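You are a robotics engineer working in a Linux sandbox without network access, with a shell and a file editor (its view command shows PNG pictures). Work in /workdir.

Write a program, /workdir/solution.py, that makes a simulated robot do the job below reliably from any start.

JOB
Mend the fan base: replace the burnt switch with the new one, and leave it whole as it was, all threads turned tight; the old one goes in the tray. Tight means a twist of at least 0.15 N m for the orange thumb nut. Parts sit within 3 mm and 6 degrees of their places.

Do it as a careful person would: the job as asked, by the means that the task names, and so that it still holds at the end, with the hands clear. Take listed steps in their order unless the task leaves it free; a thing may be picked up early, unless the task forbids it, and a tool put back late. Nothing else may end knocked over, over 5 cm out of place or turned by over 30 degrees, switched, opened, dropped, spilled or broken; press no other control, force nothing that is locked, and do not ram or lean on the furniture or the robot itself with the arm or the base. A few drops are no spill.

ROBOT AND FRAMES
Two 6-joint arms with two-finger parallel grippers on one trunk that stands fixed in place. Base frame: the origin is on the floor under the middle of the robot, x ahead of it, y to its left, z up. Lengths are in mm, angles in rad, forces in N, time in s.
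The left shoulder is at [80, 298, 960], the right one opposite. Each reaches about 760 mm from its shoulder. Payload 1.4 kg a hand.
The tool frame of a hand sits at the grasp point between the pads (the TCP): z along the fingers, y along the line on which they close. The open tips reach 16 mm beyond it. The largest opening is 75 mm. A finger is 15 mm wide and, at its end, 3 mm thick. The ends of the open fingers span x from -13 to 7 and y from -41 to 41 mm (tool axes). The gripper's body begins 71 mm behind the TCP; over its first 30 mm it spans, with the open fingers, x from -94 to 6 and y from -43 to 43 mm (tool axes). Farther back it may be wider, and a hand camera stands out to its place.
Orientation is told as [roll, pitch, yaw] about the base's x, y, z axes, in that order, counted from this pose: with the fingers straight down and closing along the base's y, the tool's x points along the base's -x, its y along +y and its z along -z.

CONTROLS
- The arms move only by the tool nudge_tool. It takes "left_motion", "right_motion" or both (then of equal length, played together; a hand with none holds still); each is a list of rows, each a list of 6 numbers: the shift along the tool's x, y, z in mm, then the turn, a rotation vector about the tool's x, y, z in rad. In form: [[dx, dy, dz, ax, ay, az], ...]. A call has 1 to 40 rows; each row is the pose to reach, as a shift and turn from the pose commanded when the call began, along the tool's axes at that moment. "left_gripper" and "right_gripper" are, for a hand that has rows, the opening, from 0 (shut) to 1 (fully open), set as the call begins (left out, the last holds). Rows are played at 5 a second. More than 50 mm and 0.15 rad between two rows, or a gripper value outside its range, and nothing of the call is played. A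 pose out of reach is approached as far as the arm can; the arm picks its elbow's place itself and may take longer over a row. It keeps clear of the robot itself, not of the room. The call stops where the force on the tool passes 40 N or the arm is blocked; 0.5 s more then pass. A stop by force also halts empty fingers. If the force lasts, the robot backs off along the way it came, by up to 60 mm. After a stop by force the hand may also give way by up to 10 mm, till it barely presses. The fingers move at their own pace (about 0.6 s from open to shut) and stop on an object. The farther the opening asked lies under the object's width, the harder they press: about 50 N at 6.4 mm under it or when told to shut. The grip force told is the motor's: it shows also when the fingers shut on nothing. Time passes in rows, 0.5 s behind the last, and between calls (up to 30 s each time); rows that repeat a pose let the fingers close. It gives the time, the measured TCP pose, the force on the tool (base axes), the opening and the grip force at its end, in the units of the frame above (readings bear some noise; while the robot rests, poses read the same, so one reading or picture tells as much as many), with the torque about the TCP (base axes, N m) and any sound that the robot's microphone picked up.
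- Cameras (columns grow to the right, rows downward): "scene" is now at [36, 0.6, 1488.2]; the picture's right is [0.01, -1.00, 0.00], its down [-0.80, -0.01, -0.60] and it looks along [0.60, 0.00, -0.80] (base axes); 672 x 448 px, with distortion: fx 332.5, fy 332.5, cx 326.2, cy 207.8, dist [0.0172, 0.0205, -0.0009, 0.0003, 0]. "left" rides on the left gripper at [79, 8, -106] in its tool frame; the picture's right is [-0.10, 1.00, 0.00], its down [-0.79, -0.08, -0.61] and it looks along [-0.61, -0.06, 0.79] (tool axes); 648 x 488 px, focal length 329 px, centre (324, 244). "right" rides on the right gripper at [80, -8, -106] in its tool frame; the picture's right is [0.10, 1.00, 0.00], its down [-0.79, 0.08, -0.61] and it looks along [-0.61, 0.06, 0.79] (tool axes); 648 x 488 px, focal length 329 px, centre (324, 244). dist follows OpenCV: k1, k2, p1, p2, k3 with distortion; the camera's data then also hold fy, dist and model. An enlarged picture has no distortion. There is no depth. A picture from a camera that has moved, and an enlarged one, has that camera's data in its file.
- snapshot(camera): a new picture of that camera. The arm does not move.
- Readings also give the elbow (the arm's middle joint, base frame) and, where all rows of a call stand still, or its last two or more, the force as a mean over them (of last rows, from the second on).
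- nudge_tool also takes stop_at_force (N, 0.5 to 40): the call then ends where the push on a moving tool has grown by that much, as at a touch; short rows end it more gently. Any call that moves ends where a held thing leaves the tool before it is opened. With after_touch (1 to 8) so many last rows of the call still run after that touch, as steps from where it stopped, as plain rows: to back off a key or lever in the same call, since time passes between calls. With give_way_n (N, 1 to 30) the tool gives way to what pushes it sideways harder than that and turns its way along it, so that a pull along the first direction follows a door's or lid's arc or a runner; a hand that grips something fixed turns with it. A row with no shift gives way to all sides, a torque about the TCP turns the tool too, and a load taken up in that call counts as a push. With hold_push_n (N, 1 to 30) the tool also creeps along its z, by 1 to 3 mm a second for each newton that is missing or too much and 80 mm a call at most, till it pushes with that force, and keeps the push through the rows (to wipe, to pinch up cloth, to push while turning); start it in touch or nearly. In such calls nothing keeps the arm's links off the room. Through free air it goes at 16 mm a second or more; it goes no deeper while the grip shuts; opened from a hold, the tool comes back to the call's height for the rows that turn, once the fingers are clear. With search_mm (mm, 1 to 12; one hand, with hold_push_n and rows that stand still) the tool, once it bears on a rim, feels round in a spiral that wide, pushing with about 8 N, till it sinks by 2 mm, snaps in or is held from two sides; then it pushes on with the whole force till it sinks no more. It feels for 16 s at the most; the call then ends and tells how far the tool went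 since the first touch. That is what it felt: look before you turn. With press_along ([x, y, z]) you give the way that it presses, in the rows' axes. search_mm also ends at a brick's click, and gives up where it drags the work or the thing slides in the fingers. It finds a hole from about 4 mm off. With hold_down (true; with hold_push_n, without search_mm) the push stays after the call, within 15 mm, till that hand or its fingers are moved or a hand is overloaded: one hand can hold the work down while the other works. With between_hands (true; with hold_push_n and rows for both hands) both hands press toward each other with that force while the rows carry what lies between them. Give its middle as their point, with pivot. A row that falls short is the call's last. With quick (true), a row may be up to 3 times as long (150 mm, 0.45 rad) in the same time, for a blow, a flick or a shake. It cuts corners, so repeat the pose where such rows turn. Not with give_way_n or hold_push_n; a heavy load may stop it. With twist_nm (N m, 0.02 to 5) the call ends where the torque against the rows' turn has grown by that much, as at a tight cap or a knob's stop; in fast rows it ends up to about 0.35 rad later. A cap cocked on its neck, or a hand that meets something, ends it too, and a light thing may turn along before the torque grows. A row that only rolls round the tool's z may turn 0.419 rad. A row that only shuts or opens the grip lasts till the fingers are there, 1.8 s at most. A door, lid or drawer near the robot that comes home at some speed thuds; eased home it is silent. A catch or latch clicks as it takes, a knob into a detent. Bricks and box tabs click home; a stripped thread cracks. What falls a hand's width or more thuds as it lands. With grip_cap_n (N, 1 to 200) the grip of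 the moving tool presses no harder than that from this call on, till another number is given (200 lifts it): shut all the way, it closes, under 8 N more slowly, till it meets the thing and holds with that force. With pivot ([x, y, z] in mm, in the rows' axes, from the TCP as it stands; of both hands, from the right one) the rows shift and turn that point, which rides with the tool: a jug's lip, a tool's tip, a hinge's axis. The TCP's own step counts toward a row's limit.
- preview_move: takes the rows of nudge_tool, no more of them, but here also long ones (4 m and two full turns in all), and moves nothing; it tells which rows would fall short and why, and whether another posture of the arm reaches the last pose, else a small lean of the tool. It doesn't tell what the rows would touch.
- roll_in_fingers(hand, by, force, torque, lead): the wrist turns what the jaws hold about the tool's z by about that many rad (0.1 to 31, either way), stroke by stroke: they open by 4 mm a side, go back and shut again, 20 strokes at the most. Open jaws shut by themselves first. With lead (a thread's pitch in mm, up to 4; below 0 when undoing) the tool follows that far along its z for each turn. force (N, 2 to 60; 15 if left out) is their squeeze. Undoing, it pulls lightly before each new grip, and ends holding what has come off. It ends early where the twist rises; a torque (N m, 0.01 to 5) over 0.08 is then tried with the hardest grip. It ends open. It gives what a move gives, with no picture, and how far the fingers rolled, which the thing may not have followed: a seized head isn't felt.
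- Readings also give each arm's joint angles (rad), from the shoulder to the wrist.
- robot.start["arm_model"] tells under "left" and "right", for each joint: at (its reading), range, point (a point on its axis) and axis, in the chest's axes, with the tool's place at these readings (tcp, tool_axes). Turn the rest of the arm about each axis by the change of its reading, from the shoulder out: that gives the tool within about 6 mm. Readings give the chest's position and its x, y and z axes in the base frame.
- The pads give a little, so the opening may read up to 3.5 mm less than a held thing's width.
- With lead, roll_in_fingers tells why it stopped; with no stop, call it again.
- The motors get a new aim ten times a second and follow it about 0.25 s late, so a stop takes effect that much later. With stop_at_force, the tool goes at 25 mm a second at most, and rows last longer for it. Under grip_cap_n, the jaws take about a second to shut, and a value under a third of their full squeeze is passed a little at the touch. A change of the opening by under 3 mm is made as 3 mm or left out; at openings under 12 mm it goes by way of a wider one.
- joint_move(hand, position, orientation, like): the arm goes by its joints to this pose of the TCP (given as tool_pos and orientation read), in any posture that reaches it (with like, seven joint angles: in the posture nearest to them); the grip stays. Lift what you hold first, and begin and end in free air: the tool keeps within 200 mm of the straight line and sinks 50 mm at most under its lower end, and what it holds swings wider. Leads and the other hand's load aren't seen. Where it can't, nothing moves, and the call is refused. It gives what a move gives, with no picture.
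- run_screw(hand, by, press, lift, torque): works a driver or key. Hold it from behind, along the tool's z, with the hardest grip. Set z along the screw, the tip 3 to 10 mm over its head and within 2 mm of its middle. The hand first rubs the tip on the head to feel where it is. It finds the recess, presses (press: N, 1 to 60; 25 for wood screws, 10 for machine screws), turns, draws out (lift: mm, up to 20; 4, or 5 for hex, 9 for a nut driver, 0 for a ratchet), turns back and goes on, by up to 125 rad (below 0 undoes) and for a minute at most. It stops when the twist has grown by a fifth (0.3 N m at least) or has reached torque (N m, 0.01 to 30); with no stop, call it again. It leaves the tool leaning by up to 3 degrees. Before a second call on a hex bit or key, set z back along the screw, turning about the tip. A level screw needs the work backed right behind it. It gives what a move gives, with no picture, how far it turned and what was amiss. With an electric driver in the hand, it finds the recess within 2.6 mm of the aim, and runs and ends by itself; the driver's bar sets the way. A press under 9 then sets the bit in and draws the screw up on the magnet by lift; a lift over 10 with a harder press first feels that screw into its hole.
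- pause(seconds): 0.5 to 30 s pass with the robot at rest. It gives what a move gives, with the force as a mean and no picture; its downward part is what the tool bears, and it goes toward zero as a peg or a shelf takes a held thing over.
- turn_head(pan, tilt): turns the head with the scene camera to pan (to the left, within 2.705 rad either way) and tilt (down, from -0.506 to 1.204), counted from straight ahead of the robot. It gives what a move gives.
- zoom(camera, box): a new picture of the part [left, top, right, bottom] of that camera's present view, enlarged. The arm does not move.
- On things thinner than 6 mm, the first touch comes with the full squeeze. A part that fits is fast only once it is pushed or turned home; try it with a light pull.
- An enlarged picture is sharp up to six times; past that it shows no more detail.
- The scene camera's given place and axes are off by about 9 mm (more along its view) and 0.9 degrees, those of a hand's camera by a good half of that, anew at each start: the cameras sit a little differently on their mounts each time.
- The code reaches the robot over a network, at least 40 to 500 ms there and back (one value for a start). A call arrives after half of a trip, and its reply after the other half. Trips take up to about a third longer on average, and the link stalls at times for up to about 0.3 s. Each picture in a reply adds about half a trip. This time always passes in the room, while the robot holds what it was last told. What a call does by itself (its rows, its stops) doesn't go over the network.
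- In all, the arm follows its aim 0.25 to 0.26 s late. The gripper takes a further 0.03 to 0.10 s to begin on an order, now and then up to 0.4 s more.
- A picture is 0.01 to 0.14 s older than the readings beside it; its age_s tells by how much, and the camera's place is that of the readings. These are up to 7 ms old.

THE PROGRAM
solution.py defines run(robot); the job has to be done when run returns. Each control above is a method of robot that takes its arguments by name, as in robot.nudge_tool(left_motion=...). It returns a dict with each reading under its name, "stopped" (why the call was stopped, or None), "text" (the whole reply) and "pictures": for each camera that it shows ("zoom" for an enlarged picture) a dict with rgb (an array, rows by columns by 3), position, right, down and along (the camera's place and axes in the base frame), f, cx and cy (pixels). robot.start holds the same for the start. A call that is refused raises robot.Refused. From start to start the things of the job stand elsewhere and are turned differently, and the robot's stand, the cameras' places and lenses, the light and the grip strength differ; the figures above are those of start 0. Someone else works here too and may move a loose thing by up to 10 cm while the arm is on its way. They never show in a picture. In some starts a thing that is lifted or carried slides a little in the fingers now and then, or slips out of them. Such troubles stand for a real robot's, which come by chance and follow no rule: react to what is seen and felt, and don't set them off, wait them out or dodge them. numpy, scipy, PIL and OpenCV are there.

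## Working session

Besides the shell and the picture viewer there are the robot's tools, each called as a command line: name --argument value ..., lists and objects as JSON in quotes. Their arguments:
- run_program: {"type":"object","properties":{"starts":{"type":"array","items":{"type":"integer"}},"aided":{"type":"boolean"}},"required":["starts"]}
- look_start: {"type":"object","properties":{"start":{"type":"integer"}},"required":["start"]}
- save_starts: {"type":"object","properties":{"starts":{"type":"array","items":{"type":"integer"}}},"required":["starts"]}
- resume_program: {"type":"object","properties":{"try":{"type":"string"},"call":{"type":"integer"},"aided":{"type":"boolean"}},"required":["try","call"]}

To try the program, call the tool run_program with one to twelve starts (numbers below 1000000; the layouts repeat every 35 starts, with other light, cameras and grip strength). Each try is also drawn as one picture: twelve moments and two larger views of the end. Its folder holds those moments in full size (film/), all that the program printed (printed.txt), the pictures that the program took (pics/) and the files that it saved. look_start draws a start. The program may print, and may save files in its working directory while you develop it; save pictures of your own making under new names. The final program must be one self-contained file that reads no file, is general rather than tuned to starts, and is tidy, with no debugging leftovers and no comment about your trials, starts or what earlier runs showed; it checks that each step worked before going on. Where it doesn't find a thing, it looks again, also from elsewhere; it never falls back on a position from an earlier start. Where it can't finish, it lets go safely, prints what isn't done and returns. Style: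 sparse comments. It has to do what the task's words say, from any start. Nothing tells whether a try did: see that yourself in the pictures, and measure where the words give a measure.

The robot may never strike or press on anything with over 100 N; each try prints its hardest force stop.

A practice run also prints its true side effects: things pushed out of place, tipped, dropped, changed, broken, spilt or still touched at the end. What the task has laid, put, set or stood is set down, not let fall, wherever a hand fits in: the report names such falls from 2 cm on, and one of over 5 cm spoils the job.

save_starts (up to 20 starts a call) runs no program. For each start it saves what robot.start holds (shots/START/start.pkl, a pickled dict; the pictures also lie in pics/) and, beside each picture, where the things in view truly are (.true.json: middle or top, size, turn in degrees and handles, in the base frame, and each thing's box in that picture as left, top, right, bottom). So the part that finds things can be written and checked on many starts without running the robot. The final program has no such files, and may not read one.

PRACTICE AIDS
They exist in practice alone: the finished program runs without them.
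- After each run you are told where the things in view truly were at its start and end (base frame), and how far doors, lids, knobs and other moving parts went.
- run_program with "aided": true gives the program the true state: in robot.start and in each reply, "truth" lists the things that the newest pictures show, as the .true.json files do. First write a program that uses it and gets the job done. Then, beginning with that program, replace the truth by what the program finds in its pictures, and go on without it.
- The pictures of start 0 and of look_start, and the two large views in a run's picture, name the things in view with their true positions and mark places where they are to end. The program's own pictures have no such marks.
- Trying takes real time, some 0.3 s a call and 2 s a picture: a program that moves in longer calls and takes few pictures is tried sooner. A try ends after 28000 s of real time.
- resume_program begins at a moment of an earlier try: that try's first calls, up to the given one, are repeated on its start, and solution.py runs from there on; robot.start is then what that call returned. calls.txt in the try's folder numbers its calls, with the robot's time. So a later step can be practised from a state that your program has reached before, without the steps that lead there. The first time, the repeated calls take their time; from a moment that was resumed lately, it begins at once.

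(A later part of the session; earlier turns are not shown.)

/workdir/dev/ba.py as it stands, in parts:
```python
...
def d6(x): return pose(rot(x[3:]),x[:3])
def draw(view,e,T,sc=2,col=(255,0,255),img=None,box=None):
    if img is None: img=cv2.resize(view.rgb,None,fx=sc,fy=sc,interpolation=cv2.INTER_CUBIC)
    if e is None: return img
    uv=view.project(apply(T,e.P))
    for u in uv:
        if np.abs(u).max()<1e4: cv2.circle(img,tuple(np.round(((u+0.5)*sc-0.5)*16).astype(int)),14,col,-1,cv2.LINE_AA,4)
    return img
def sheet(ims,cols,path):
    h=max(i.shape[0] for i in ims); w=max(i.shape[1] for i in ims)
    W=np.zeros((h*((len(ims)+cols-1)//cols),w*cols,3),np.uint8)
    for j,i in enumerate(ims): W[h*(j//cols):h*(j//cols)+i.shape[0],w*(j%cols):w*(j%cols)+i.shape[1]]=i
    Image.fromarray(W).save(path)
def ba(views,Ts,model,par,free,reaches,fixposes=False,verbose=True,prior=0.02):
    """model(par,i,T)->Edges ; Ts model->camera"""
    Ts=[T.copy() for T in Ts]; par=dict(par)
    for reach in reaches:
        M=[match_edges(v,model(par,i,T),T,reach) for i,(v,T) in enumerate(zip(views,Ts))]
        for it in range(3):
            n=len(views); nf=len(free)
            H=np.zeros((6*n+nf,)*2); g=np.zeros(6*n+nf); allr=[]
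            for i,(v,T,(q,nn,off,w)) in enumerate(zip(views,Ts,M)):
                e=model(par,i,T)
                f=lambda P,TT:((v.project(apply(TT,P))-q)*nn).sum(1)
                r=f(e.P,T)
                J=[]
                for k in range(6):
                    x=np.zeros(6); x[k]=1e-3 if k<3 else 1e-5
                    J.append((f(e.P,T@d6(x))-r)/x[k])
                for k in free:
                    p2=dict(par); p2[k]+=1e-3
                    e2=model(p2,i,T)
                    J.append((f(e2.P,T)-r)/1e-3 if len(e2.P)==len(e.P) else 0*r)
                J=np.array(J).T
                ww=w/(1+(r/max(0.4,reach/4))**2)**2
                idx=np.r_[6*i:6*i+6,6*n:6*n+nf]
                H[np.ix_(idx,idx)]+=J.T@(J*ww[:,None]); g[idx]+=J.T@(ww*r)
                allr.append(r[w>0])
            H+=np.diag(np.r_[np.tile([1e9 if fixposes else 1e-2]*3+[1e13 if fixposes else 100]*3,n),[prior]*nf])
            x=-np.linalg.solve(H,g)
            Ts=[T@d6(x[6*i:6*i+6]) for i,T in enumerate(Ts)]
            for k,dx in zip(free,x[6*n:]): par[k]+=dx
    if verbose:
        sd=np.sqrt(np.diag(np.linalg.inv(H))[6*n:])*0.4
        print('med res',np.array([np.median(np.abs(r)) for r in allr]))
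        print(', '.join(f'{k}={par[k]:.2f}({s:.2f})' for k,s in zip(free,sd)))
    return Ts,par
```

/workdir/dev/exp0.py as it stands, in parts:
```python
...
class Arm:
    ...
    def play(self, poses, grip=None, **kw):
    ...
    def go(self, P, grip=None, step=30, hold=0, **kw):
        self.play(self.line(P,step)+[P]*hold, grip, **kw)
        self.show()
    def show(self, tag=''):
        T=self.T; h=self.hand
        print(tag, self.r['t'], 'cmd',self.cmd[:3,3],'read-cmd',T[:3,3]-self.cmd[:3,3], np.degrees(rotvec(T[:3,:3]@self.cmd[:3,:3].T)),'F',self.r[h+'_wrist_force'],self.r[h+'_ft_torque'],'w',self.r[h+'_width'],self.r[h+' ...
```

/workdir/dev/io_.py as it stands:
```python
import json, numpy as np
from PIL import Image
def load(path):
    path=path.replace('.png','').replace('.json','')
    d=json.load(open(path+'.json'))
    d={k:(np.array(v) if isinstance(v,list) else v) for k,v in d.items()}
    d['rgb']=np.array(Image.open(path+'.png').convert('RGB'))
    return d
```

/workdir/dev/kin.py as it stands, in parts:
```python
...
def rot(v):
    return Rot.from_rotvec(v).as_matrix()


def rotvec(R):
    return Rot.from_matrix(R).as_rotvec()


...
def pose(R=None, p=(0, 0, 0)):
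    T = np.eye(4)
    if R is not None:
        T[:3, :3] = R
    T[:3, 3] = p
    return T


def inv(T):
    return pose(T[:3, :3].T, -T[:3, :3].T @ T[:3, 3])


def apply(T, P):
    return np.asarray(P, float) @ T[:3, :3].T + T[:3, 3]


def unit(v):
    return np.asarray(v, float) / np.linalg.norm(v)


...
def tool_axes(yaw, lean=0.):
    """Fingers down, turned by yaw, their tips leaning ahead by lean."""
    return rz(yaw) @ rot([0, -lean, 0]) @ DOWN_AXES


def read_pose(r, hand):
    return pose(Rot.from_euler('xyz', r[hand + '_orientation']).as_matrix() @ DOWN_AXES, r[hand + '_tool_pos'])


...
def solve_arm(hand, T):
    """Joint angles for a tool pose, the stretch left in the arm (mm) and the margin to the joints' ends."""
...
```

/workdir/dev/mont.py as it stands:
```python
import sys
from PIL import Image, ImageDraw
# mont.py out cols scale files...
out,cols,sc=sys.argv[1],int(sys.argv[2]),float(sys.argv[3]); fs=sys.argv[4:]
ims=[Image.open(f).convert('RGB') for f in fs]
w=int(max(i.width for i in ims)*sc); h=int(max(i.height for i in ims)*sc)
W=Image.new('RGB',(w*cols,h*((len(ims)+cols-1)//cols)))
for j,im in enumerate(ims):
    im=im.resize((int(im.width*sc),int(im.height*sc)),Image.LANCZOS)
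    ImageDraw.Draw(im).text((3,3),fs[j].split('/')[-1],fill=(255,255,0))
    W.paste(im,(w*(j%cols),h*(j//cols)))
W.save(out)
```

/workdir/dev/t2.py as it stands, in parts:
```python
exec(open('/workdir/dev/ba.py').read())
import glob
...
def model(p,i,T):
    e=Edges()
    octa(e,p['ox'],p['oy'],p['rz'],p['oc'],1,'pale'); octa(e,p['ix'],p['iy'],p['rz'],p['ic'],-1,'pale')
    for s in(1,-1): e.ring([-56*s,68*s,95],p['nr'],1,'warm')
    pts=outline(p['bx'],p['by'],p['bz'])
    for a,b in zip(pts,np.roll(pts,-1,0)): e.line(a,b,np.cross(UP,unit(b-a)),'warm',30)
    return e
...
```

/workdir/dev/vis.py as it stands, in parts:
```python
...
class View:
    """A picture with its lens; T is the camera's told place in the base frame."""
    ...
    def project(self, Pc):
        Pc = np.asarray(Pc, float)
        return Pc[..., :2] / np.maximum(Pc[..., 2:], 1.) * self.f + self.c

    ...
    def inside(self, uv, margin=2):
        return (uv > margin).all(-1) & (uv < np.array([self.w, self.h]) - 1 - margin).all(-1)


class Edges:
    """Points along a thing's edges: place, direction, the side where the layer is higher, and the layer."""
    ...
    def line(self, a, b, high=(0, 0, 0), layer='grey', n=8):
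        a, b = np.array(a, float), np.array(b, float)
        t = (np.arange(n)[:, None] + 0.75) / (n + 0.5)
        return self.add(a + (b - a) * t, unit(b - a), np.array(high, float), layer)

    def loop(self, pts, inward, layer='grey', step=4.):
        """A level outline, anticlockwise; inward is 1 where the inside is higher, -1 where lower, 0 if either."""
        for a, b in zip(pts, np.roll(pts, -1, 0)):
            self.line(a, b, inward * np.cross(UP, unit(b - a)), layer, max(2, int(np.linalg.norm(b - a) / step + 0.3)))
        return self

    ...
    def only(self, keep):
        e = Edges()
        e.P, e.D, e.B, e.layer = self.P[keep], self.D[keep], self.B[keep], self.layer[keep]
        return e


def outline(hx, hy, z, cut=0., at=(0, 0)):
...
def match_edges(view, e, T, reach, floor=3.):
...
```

View /workdir/dev/a.png

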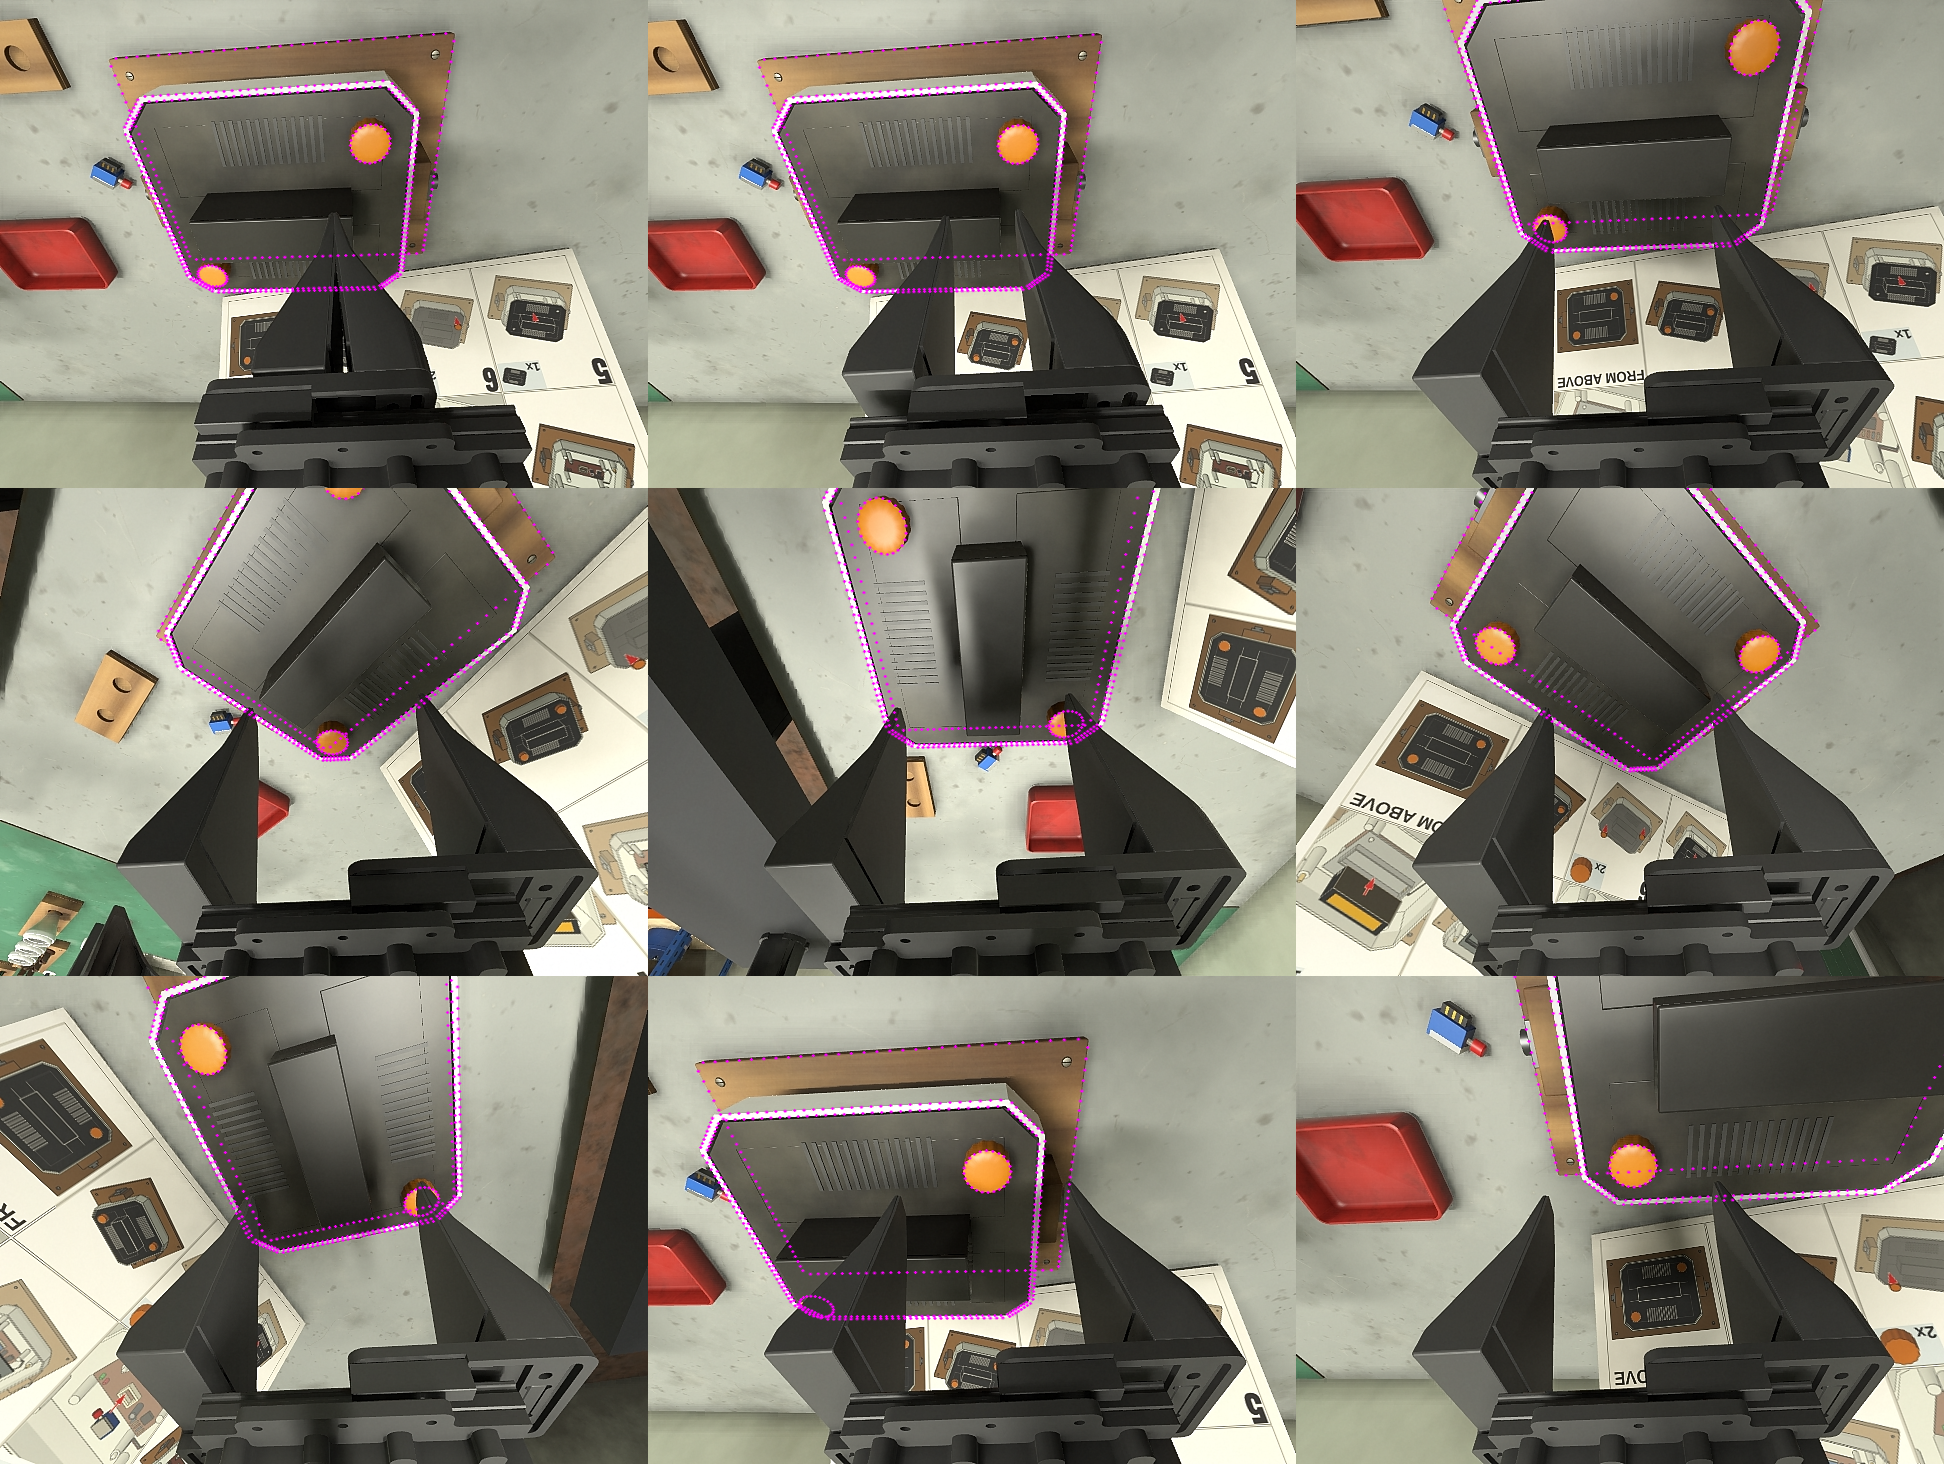

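```bash
cd /workdir; cat >> dev/vis.py <<'E'


def twist(x):
    return pose(rot(x[3:]), x[:3])


def fit_edges(view, model, T, reaches, sigma=(20, 20, 20, .1, .1, .1), about=(0, 0, 0)):
    """Moves the model (T: model to camera) onto the picture's edges; gives the pose and the share that matched."""
    C = pose(None, about)
    T0 = T
    stiff = 1 / np.array(sigma, float) ** 2
    for reach in reaches:
        e = model(T) if callable(model) else model
        e = e.only(view.inside(view.project(apply(T, e.P))) & (apply(T, e.P)[:, 2] > 10))
        if len(e.P) < 6:
            return T, 0., 0
        q, n, _, w = match_edges(view, e, T, reach)
        for _ in range(3):
            Pc = apply(T, e.P)
            r = ((view.project(Pc) - q) * n).sum(1)
            G = np.c_[n, -(n * Pc[:, :2]).sum(1) / Pc[:, 2]] * (view.f / Pc[:, 2:]) @ T[:3, :3]
            J = np.c_[G, np.cross(e.P - about, G)]
            scale = max(0.5, reach / 3)
            ww = w / (1 + (r / scale) ** 2) ** 2 / (4 * scale ** 2)
            D = inv(T0 @ C) @ T @ C
            x = np.linalg.solve(J.T @ (J * ww[:, None]) + np.diag(stiff),
                                -J.T @ (ww * r) - stiff * np.r_[D[:3, 3], rotvec(D[:3, :3])])
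            T = T @ C @ twist(x) @ inv(C)
    good = (np.abs(r) < max(0.8, reaches[-1] / 3)) & (w > 0)
    return T, good.mean(), good.sum()
E
cat > dev/exp1.py <<'E'
MOUNT={'left':None}
def nominal_mount(robot,hand):
    return inv(read_pose(robot.start,hand))@View(robot.start['pictures'][hand]).T
def base_model(nuts=False):
    e=Edges().loop(outline(90,100,81,20),1,'pale').loop(outline(87,97,81,18.24),-1,'pale').loop(outline(105,135,12),1,'warm',8)
    return e
class Arm2(Arm):
    def setup(self,F,shift):
        self.F=F; self.X=nominal_mount(self.robot,self.hand)@pose(None,shift); self.C=np.eye(4); self.camfix=np.eye(4)
    def look(self):
        v=View(self.robot.snapshot(camera=self.hand)['pictures'][self.hand])
        Tr=v.T@inv(nominal_mount(self.robot,self.hand))
        T0=inv(self.C@Tr@self.X)@self.F
        T,sc,n=fit_edges(v,base_model(),T0,[30,20,15,10,6,4,2,2] if np.allclose(self.C,np.eye(4)) else [10,6,4,2,2],about=(0,0,81))
        true=self.F@inv(T)@inv(self.X)
        if n>60: self.C=true@inv(Tr); self.lag=inv(Tr)@self.cmd
        print('look',round(sc,2),n,'true',(inv(self.F)@true)[:3,3],'true-read',true[:3,3]-Tr[:3,3],np.degrees(rotvec(self.C[:3,:3])))
        return v
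    def to(self,p,yaw,lean=0,**kw):
        self.go(inv(self.C)@self.F@pose(tool_axes(yaw,lean),p),**kw)
    def zoom(self,box,cam=None):
        return self.robot.zoom(camera=cam or self.hand,box=box)
    def said(self,r):
        self.r=r
        print('   ',{k:v for k,v in r.items() if not k.startswith(('left_','right_','chest','head','truth','text','pictures')) and v is not None and 'joints allow' not in k})
        self.show()
def tr(r,name):
    print('   truth',[(t['name'],t.get('centre'),t['yaw'],t.get('tilt'),t.get('foot_top_z')) for t in r.get('truth',[]) if name in t['name']])
E
cat > dev/main.py <<'E'
def run(robot):
    L = Arm2(robot,'left'); L.setup(pose(None,[380,150,740]),[-5.4,2,0])
    L.go(pose(tool_axes(0.3),[330,400,900]),hold=2)
    L.go(pose(tool_axes(0.3),[330,400,830]),hold=2)
    for g in (75,40,10,0):
        L.go(L.cmd,grip=g,hold=5); robot.snapshot(camera='left'); L.zoom([224,180,440,340])
    L.go(pose(tool_axes(0),[330,200,930]),grip=50,hold=2); L.look()
    L.to([-56,68,120],0,hold=2); L.look()
    L.to([-56,68,99],0,hold=2); L.look()
    L.zoom([224,140,440,300])
    for k in range(4):
        r=robot.roll_in_fingers(hand='left',by=-6.28,lead=-1.0,force=30); L.said(r); L.cmd=L.T
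        if k==0: print(r['text'])
        L.look(); tr(robot.snapshot(camera='scene'),'nut')
        L.zoom([224,140,440,300])
        if L.r['left_width']<27: break
E
cat dev/kin.py dev/vis.py dev/exp0.py dev/exp1.py dev/main.py > solution.py
```

```text
(no output)
```

run_program --starts '[4]' --aided true

```text
start 4: the program ran to its end; ended at 110 s after 37 calls; force stops 0; side effects: none; picture: runs/005_start4/film.png
truly, at the start (base frame, mm): black base cover middle [380.0, 150.0, 838.0], turned -90.0 degrees; new switch middle [375.0, -29.0, 748.0], turned 51.0 degrees; orange thumb nut middle [324.0, 218.0, 828.0], turned -90.0 degrees; orange thumb nut middle [436.0, 82.0, 828.0], turned -90.0 degrees; scrap top [470.0, -150.0, 744.0], turned -90.0 degrees; tray middle [470.0, -150.0, 754.0], turned -90.0 degrees; switch block middle [270.0, -90.0, 745.0], turned -90.0 degrees; leaflet middle [617.0, 256.0, 873.0], turned -81.0 degrees
truly, at the end (base frame, mm): black base cover middle [380.0, 150.0, 838.0], turned -90.0 degrees; new switch middle [375.0, -29.0, 748.0], turned 51.0 degrees; orange thumb nut middle [324.0, 218.0, 828.0], turned 168.0 degrees; orange thumb nut middle [436.0, 82.0, 828.0], turned -90.0 degrees; scrap top [470.0, -150.0, 744.0], turned -90.0 degrees; tray middle [470.0, -150.0, 754.0], turned -90.0 degrees; switch block middle [270.0, -90.0, 745.0], turned -90.0 degrees; leaflet middle [617.0, 256.0, 873.0], turned -81.0 degrees
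: [-0.01, -0.01, 0.0]
left_width: 39.9
left_finger_force: 0.0
left_joint angles: [0.262, 0.307, 0.0, 2.053, 0.787, 1.597, 0.351]
left_elbow: [156.0, 274.1, 1212.1]
right_tool_pos: [399.6, -298.9, 884.8]
right_orientation: [0.007, -0.007, 0.009]
right_wrist_force: [-0.4, 0.3, -0.7]
right_mean force: [-0.05, -0.11, -0.05]
right_ft_torque: [0.01, 0.02, -0.03]
right_width: 75.0
right_finger_force: 0.0
right_joint angles: [0.0, 0.471, 0.0, 1.621, 1.042, 1.564, -0.009]
right_elbow: [200.2, -299.9, 1195.1]
chest position: [-0.0, -0.0, 960.1]
chest axes: [[1.0, 0.0, 0.0], [0.0, 1.0, 0.0], [0.0, 0.0, 1.0]]
head pan, tilt: [0.012, 1.105]
fingers rolled: -0.07
strokes: 2
stopped: it turns too hard, or the strokes slip, at about 1.75 N m
look 0.49 215 true [-68.71  69.2  105.94] true-read [-9.06  0.2   6.17] [-2.13  0.42  1.47]
   truth [('orange thumb nut', [324.0, 218.0, 828.0], -83.0, 0, [820.0, 835.0]), ('orange thumb nut', [436.0, 82.0, 828.0], -90.0, 0, [820.0, 835.0])]
    {'stopped': 'it turns too hard, or the strokes slip, at about 1.14 N m', 't': 47.7, 'fingers rolled': -0.087, 'strokes': 2}
 47.7 cmd [320.4 219.  839.5] read-cmd [-2.7  3.1  1.9] [ 0.35  0.3  11.52] F [-5.0, 5.2, 1.3] [-0.74, -0.75, 0.79] w 39.5 0.0
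look 0.54 210 true [-70.65  72.59 107.53] true-read [-8.55  0.65  6.07] [-1.9   0.35  1.94]
   truth [('orange thumb nut', [324.0, 218.0, 828.0], -73.0, 0, [820.0, 835.0]), ('orange thumb nut', [436.0, 82.0, 828.0], -90.0, 0, [820.0, 835.0])]
    {'stopped': 'the force on the tool changed by as much as was asked; the commanded pose is now the measured one', 't': 104.2, 'fingers rolled': -4.363, 'strokes': 2}
 104.2 cmd [317.7 222.1 841.4] read-cmd [10.5 -0.7 25.3] [  -0.05    3.19 -109.55] F [0.2, 0.4, -0.5] [0.0, -0.02, 0.0] w 75.0 0.1
look 0.29 135 true [-61.12  73.12 127.86] true-read [-11.18   1.44   0.96] [-0.74 -3.14  1.81]
   truth [('orange thumb nut', [324.0, 218.0, 828.0], 168.0, 0, [821.0, 836.0]), ('orange thumb nut', [436.0, 82.0, 828.0], -90.0, 0, [820.0, 835.0])]
    {'stopped': 'the jaws are shut, and hold nothing', 't': 109.5, 'fingers rolled': 0.0, 'strokes': 0}
 109.5 cmd [328.2 221.4 866.7] read-cmd [-1.  -1.   0.3] [-0.22  0.18 -0.11] F [-0.2, 0.6, -0.4] [0.02, -0.02, 0.01] w 0.0 5.6
look 0.28 127 true [-61.71  72.25 128.  ] true-read [-10.72   1.73   0.89] [-0.59 -2.9   2.19]
   truth [('orange thumb nut', [324.0, 218.0, 828.0], 168.0, 0, [821.0, 836.0]), ('orange thumb nut', [436.0, 82.0, 828.0], -90.0, 0, [820.0, 835.0])]
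```

```bash
cd /workdir; head -24 runs/005_start4/printed.txt | cut -c1-220; ls runs/005_start4/pics/*.png | xargs -n1 basename | tr '\n' ' '; cd runs/005_start4/pics; python3 /workdir/dev/mont.py /workdir/dev/a.png 3 1 $(ls *zoom.png)
```

```text
 2.8 cmd [330. 400. 900.] read-cmd [-2.2  0.2 -0.8] [0.04 0.25 0.4 ] F [-1.7, -0.6, 0.0] [-0.02, 0.06, 0.04] w 75.0 0.0
 4.4 cmd [330. 400. 830.] read-cmd [-1.1 -0.5  0.7] [0.08 0.14 0.29] F [-1.6, -0.2, 0.8] [0.0, 0.01, 0.01] w 75.0 0.1
 6.2 cmd [330. 400. 830.] read-cmd [-1.1 -0.5  0.5] [0.08 0.14 0.29] F [-0.2, 0.2, 0.4] [0.03, 0.03, 0.0] w 75.0 0.1
 8.7 cmd [330. 400. 830.] read-cmd [-1.  -0.9  0.2] [0.04 0.25 0.17] F [-2.0, -0.9, -0.6] [0.0, -0.02, 0.01] w 39.9 0.1
 11.0 cmd [330. 400. 830.] read-cmd [-1.2 -0.6 -0.3] [0.02 0.31 0.17] F [-2.2, -0.8, 0.1] [0.05, -0.01, 0.0] w 10.1 0.1
 13.4 cmd [330. 400. 830.] read-cmd [-1.7 -0.7 -0.4] [0.02 0.31 0.17] F [1.9, 0.3, -0.4] [-0.02, 0.02, -0.02] w 0.0 43.0
 16.3 cmd [330. 200. 930.] read-cmd [-0.6 -1.4 -0.7] [-0.4  -0.06 -0.29] F [1.7, -0.5, 0.3] [-0.03, -0.02, -0.05] w 49.6 0.0
look 0.73 343 true [-59.75  49.58 195.33] true-read [-9.34  0.92  5.93] [-1.98  0.51  1.42]
 18.1 cmd [334.5  219.57 854.79] read-cmd [-1.9  -2.27  1.01] [-0.38  0.21  0.45] F [-0.1, -0.6, 1.1] [-0.01, 0.03, 0.0] w 49.6 0.0
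look 0.6 283 true [-56.66  67.55 122.  ] true-read [-9.34  0.42  5.87] [-2.18  0.43  1.34]
 19.5 cmd [333.53 218.44 833.17] read-cmd [-11.53  -0.04   5.73] [-0.46  2.6  -0.25] F [-1.9, 0.3, 10.5] [-0.38, -0.47, -0.04] w 49.6 0.2
look 0.52 243 true [-67.22  68.95 106.41] true-read [-9.47  0.63  7.2 ] [-2.15  0.47  1.5 ]
    {'stopped': 'it turns too hard, or the strokes slip, at about 1.75 N m', 't': 34.3, 'fingers rolled': -0.07, 'strokes': 2}
 34.3 cmd [333.53 218.44 833.17] read-cmd [-13.13   0.56   6.33] [-0.7   0.16  6.44] F [0.1, -0.8, 0.0] [-0.01, -0.01, 0.0] w 39.9 0.0
t: 34.3
left_tool_pos: [320.4, 219.0, 839.5]
left_orientation: [0.026, -0.004, 0.089]
left_wrist_force: [0.1, -0.8, 0.0]
left_mean force: [-1.33, 0.41, -0.19]
left_ft_torque: [-0.01, -0.01, 0.0]
left_width: 39.9
left_finger_force: 0.0
left_joint angles: [0.262, 0.307, 0.0, 2.053, 0.787, 1.597, 0.351]
left_elbow: [156.0, 274.1, 1212.1]
000_left.png 000_right.png 000_scene.png 005_left.png 006_zoom.png 008_left.png 009_zoom.png 011_left.png 012_zoom.png 015_left.png 016_zoom.png 018_left.png 021_left.png 023_left.png 024_zoom.png 027_left.png 028_scene.png 029_zoom.png 032_left.png 033_scene.png 034_zoom.png 037_left.png 038_scene.png 039_zoom.png 041_left.png 042_scene.png 043_zoom.png 
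```

View /workdir/dev/a.png

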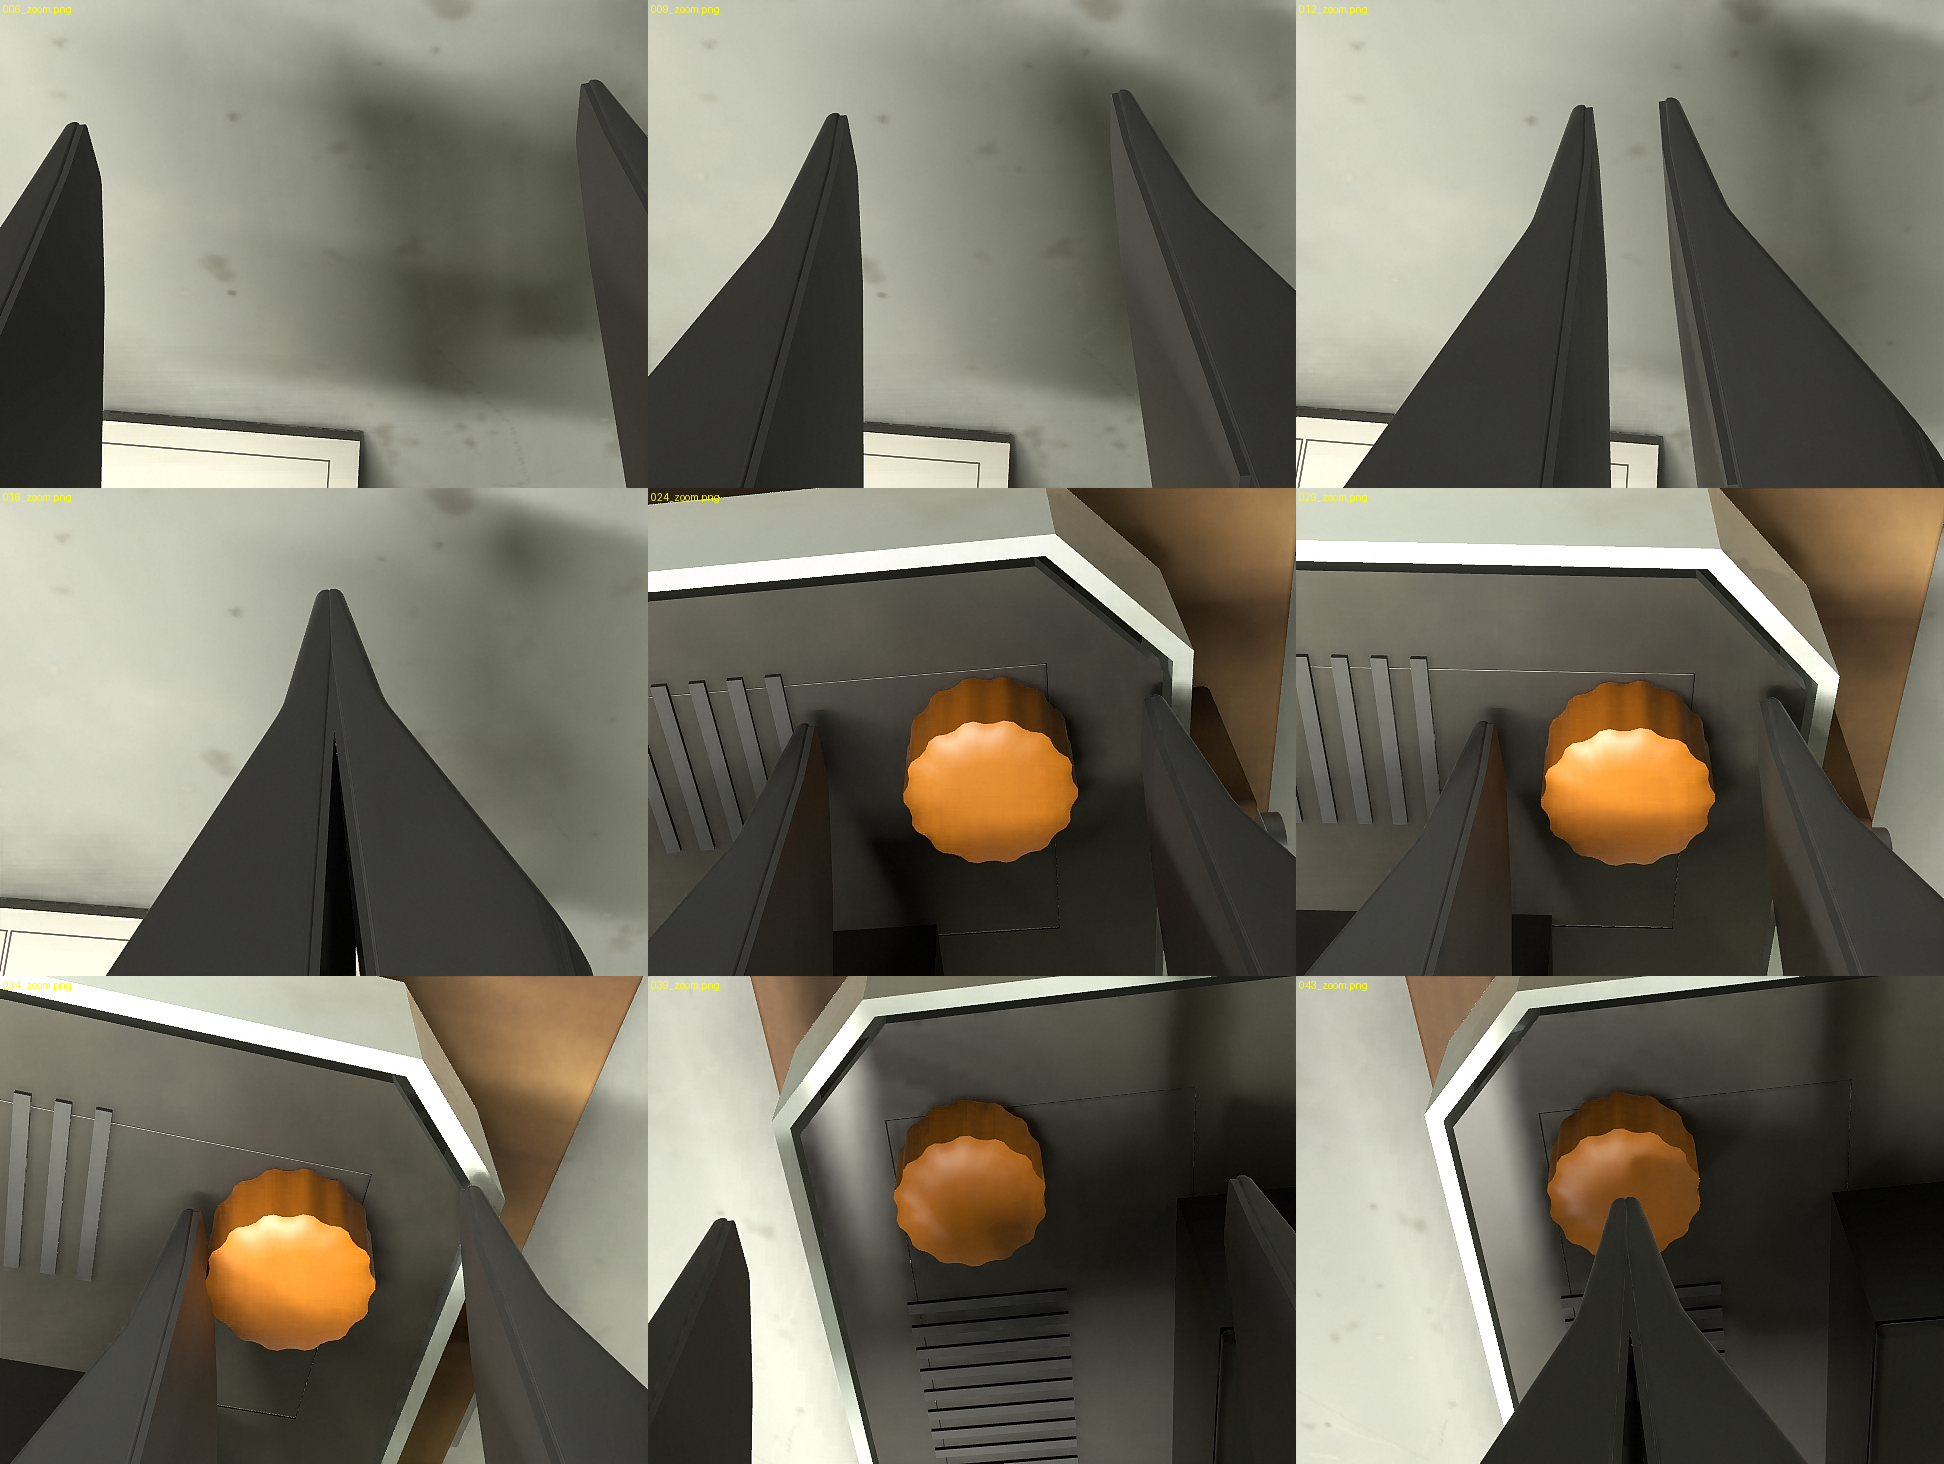

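```bash
cd /workdir; cat > dev/main.py <<'E'
def run(robot):
    L = Arm2(robot,'left'); L.setup(pose(None,[380,150,740]),[0,0,0])
    R = Arm2(robot,'right'); R.setup(pose(None,[380,150,740]),[0,0,0])
    # left hand points to the right, seen by the scene camera
    def scene_zoom(P,half):
        v=View(robot.snapshot(camera='scene')['pictures']['scene'])
        u=v.project(apply(inv(v.T),P))
        robot.zoom(camera='scene',box=[int(u[0]-half*1.5),int(u[1]-half),int(u[0]+half*1.5),int(u[1]+half)])
    L.go(pose(tool_axes(0),[300,200,980]))
    z=np.array([0,-1.,0]); y=unit([0.5,0,-0.85]); x=np.cross(y,z)
    for RR in (np.c_[x,y,z],np.c_[-x,-y,z],np.c_[y,-x,z],np.c_[-y,x,z]):
        P=pose(RR,[330,-50,1030])
        print(solve_arm('left',P))
        if solve_arm('left',P)[2]<0: continue
        ls=L.line(P)
        L.play(ls+[P]*2,grip=75); L.show()
        scene_zoom(apply(L.T,[-15,0,-35]),45)
        L.go(P,grip=0,hold=5)
        scene_zoom(apply(L.T,[-15,0,-35]),45)
E
cat dev/kin.py dev/vis.py dev/exp0.py dev/exp1.py dev/main.py > solution.py
```

```text
(no output)
```

run_program --starts '[4]' --aided true

```text
start 4: the program ran to its end; ended at 15 s after 13 calls; force stops 0; side effects: none; picture: runs/006_start4/film.png
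truly, at the start (base frame, mm): black base cover middle [380.0, 150.0, 838.0], turned -90.0 degrees; new switch middle [375.0, -29.0, 748.0], turned 51.0 degrees; orange thumb nut middle [324.0, 218.0, 828.0], turned -90.0 degrees; orange thumb nut middle [436.0, 82.0, 828.0], turned -90.0 degrees; scrap top [470.0, -150.0, 744.0], turned -90.0 degrees; tray middle [470.0, -150.0, 754.0], turned -90.0 degrees; switch block middle [270.0, -90.0, 745.0], turned -90.0 degrees; leaflet middle [617.0, 256.0, 873.0], turned -81.0 degrees
truly, at the end (base frame, mm): black base cover middle [380.0, 150.0, 838.0], turned -90.0 degrees; new switch middle [375.0, -29.0, 748.0], turned 51.0 degrees; orange thumb nut middle [324.0, 218.0, 828.0], turned -90.0 degrees; orange thumb nut middle [436.0, 82.0, 828.0], turned -90.0 degrees; scrap top [470.0, -150.0, 744.0], turned -90.0 degrees; tray middle [470.0, -150.0, 754.0], turned -90.0 degrees; switch block middle [270.0, -90.0, 745.0], turned -90.0 degrees
 1.1 cmd [300. 200. 980.] read-cmd [-3.1 -0.5  1.3] [-0.29  0.29  0.29] F [0.1, 0.0, 1.1] [-0.03, 0.04, 0.04] w 75.0 0.1
(array([ 0.54,  0.27,  2.24, -0.94,  0.54,  1.04]), np.float64(236.04064316658213), np.float64(0.5028963067012996))
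 4.9 cmd [ 330.  -50. 1030.] read-cmd [ 1.3  0.5 -1.1] [0.43 0.27 0.66] F [0.8, -1.1, 1.7] [-0.03, 0.01, 0.02] w 75.0 0.1
 7.6 cmd [ 330.  -50. 1030.] read-cmd [ 1.   0.2 -0.6] [0.09 0.04 0.68] F [0.6, -0.1, -0.3] [0.03, 0.0, 0.01] w 0.0 40.3
(array([ 0.67,  0.23,  2.56, -1.22,  0.67, -2.1 ]), np.float64(308.7054905034746), np.float64(-0.043520394053702116))
(array([ 0.64,  0.06,  2.42, -0.9 ,  0.64, -0.53]), np.float64(276.22857296069185), np.float64(0.6031353557584364))
 11.7 cmd [ 330.  -50. 1030.] read-cmd [-1.5  0.1 -3.4] [ 0.62  1.26 -0.59] F [1.4, -0.9, -1.2] [0.04, 0.07, -0.03] w 75.0 0.0
 14.3 cmd [ 330.  -50. 1030.] read-cmd [-1.4  0.3 -3.7] [ 0.62  1.14 -0.48] F [1.7, -0.5, 0.1] [0.03, 0.04, -0.04] w 0.0 40.5
(array([ 0.56,  0.43,  2.36, -1.21,  0.56,  2.61]), np.float64(262.9614919744299), np.float64(-0.5508685863309877))
```

```bash
cd /workdir/runs/006_start4/pics; python3 /workdir/dev/mont.py /workdir/dev/a.png 2 1 $(ls *zoom.png); python3 -c "
from PIL import Image
Image.open('/workdir/dev/a.png').point(lambda v:255*(v/255)**0.6).save('/workdir/dev/a.png')"; cat *zoom.json
```

```text
{"position": [22.5, 0.8, 1474.4], "right": [0.0125, -0.9999, 0.0], "down": [-0.8934, -0.0111, -0.4491], "along": [0.4491, 0.0056, -0.8935], "f": 1416.6, "cx": 289.7, "cy": 466.3, "age_s": 0.019}{"position": [22.5, 0.8, 1474.4], "right": [0.0125, -0.9999, 0.0], "down": [-0.8934, -0.0111, -0.4491], "along": [0.4491, 0.0056, -0.8935], "f": 1416.6, "cx": 289.7, "cy": 466.3, "age_s": 0.028}{"position": [22.5, 0.8, 1474.4], "right": [0.0125, -0.9999, 0.0], "down": [-0.8934, -0.0111, -0.4491], "along": [0.4491, 0.0056, -0.8935], "f": 1416.6, "cx": 289.7, "cy": 421.7, "age_s": 0.042}{"position": [22.5, 0.8, 1474.4], "right": [0.0125, -0.9999, 0.0], "down": [-0.8934, -0.0111, -0.4491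], "along": [0.4491, 0.0056, -0.8935], "f": 1416.6, "cx": 289.7, "cy": 421.7, "age_s": 0.026}
```

View /workdir/dev/a.png

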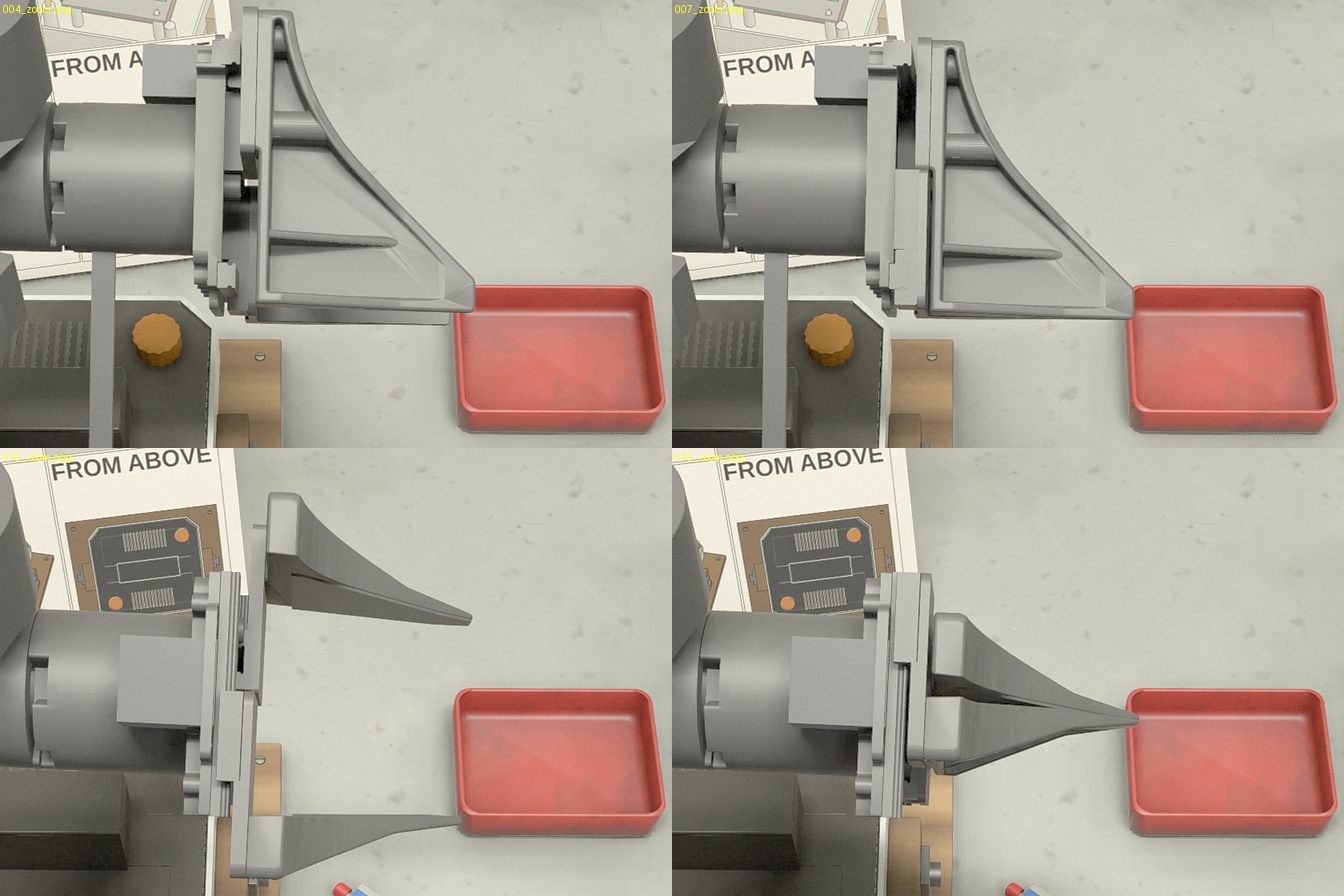

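```bash
cd /workdir; python3 - <<'E'
s=open('dev/ba.py').read()
s=s.replace("def ba(views,Ts,model,par,free,reaches,fixposes=False,verbose=True,prior=0.02):","def ba(views,Ts,model,par,free,reaches,fixposes=False,verbose=True,prior=0.02,group=None,T0=None,sig=None):")
s=s.replace("""            n=len(views); nf=len(free)
""","""            grp=list(range(len(views))) if group is None else group
            n=max(grp)+1; nf=len(free)
""")
s=s.replace("idx=np.r_[6*i:6*i+6,6*n:6*n+nf]","idx=np.r_[6*grp[i]:6*grp[i]+6,6*n:6*n+nf]")
s=s.replace("""            x=-np.linalg.solve(H,g)
            Ts=[T@d6(x[6*i:6*i+6]) for i,T in enumerate(Ts)]""","""            if T0 is not None:
                for i in range(len(views)):
                    if grp.index(grp[i])==i:
                        D=inv(T0[i])@Ts[i]; k=np.arange(6*grp[i],6*grp[i]+6)
                        H[k,k]+=1/np.array(sig)**2; g[k]+=np.r_[D[:3,3],rotvec(D[:3,:3])]/np.array(sig)**2
            x=-np.linalg.solve(H,g)
            Ts=[T@d6(x[6*grp[i]:6*grp[i]+6]) for i,T in enumerate(Ts)]""")
open('dev/ba.py','w').write(s)
E
cat > dev/t3.py <<'E'
exec(open('/workdir/dev/ba.py').read())
import glob,pickle
s=pickle.load(open('shots/4/start.pkl','rb'))
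X=inv(read_pose(s,'left'))@View(s['pictures']['left']).T
for h in('left','right'):
  Xs=[]
  for i in range(35):
    s=pickle.load(open(f'shots/{i}/start.pkl','rb')); Y=inv(read_pose(s,h))@View(s['pictures'][h]).T; Xs.append(np.r_[Y[:3,3],rotvec(Y[:3,:3])])
  with np.printoptions(precision=4): print(h,np.mean(Xs,0),np.std(Xs,0))
fs=['005_left','006_zoom','008_left','009_zoom','011_left','012_zoom','015_left','016_zoom']
W=[75,75,39.9,39.9,10.1,10.1,0,0]
views=[View(load('runs/005_start4/pics/'+f)) for f in fs]
def model(p,i,T):
    e=Edges(); w=W[i]/2
    for s in (1,-1):
        V=lambda k:np.array([p[k+'x'],s*(w+p[k+'y']),p[k+'z']])
        out=np.array([0,s,0])
        e.line(V('D'),V('E'),out,n=14); e.line(V('F'),V('G'),out,n=14)
        if w>3:
            e.line(V('A'),V('B'),-out,n=6); e.line(V('B'),V('C'),-out,n=20)
        e.line([p['Ax'],s*(w+0.3),p['tz']],[p['Ax'],s*(w+2.2),p['tz']],[0,0,1],n=3)
    return e
par=dict(Ax=6.5,Ay=0,Az=16,Bx=-4.5,By=0,Bz=16,Cx=-35,Cy=0,Cz=-15,Dx=6.5,Dy=3.2,Dz=13,Ex=6.5,Ey=6.5,Ez=-8,Fx=6.5,Fy=8,Fz=-15,Gx=6.5,Gy=21,Gz=-42,tz=16)
T=inv(X@pose(None,[-5.4,2,-4]))
Ts=[T]*8
Ts,par=ba(views,Ts,model,par,[],[20,15,10,6],group=[0]*8,T0=[T]*8,sig=[5,5,5,.005,.005,.005])
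Ts,par=ba(views,Ts,model,par,['Dy','Ey','Fy','Gy','Cx','Bx','Dx','Ex','Fx','Gx','Ay','By','Cy','tz'],[10,6,4,3,2,2],group=[0]*8,T0=[T]*8,sig=[5,5,5,.005,.005,.005],prior=0.3)
D=inv(X)@inv(Ts[0]); print(D[:3,3],np.degrees(rotvec(D[:3,:3])))
sheet([draw(v,model(par,i,T),T,1) for i,(v,T) in enumerate(zip(views,Ts))][:6],3,'dev/a.png')
E
python3 dev/t3.py
```

```text
left [  79.4733    7.7264 -105.4067   -0.4962   -0.5473    1.6021] [0.8215 0.4897 0.7158 0.0013 0.0012 0.0009]
right [  79.4697   -7.8054 -105.7648   -0.5332   -0.4836    1.4159] [0.7422 0.4307 0.9056 0.0012 0.0012 0.0009]
med res [0.46 1.26 0.58 1.22 0.46 1.42 1.75 4.59]

med res [0.15 0.19 0.1  0.3  0.12 0.13 0.44 0.32]
Dy=3.38(0.06), Ey=7.11(0.06), Fy=8.87(0.13), Gy=20.31(0.14), Cx=-33.35(0.35), Bx=-8.96(0.35), Dx=4.83(0.27), Ex=4.95(0.27), Fx=5.50(0.29), Gx=5.42(0.30), Ay=0.04(0.04), By=-0.08(0.03), Cy=0.85(0.03), tz=13.63(0.41)
[-3.74 -1.46 -7.41] [-0.02 -0.16 -0.11]
```

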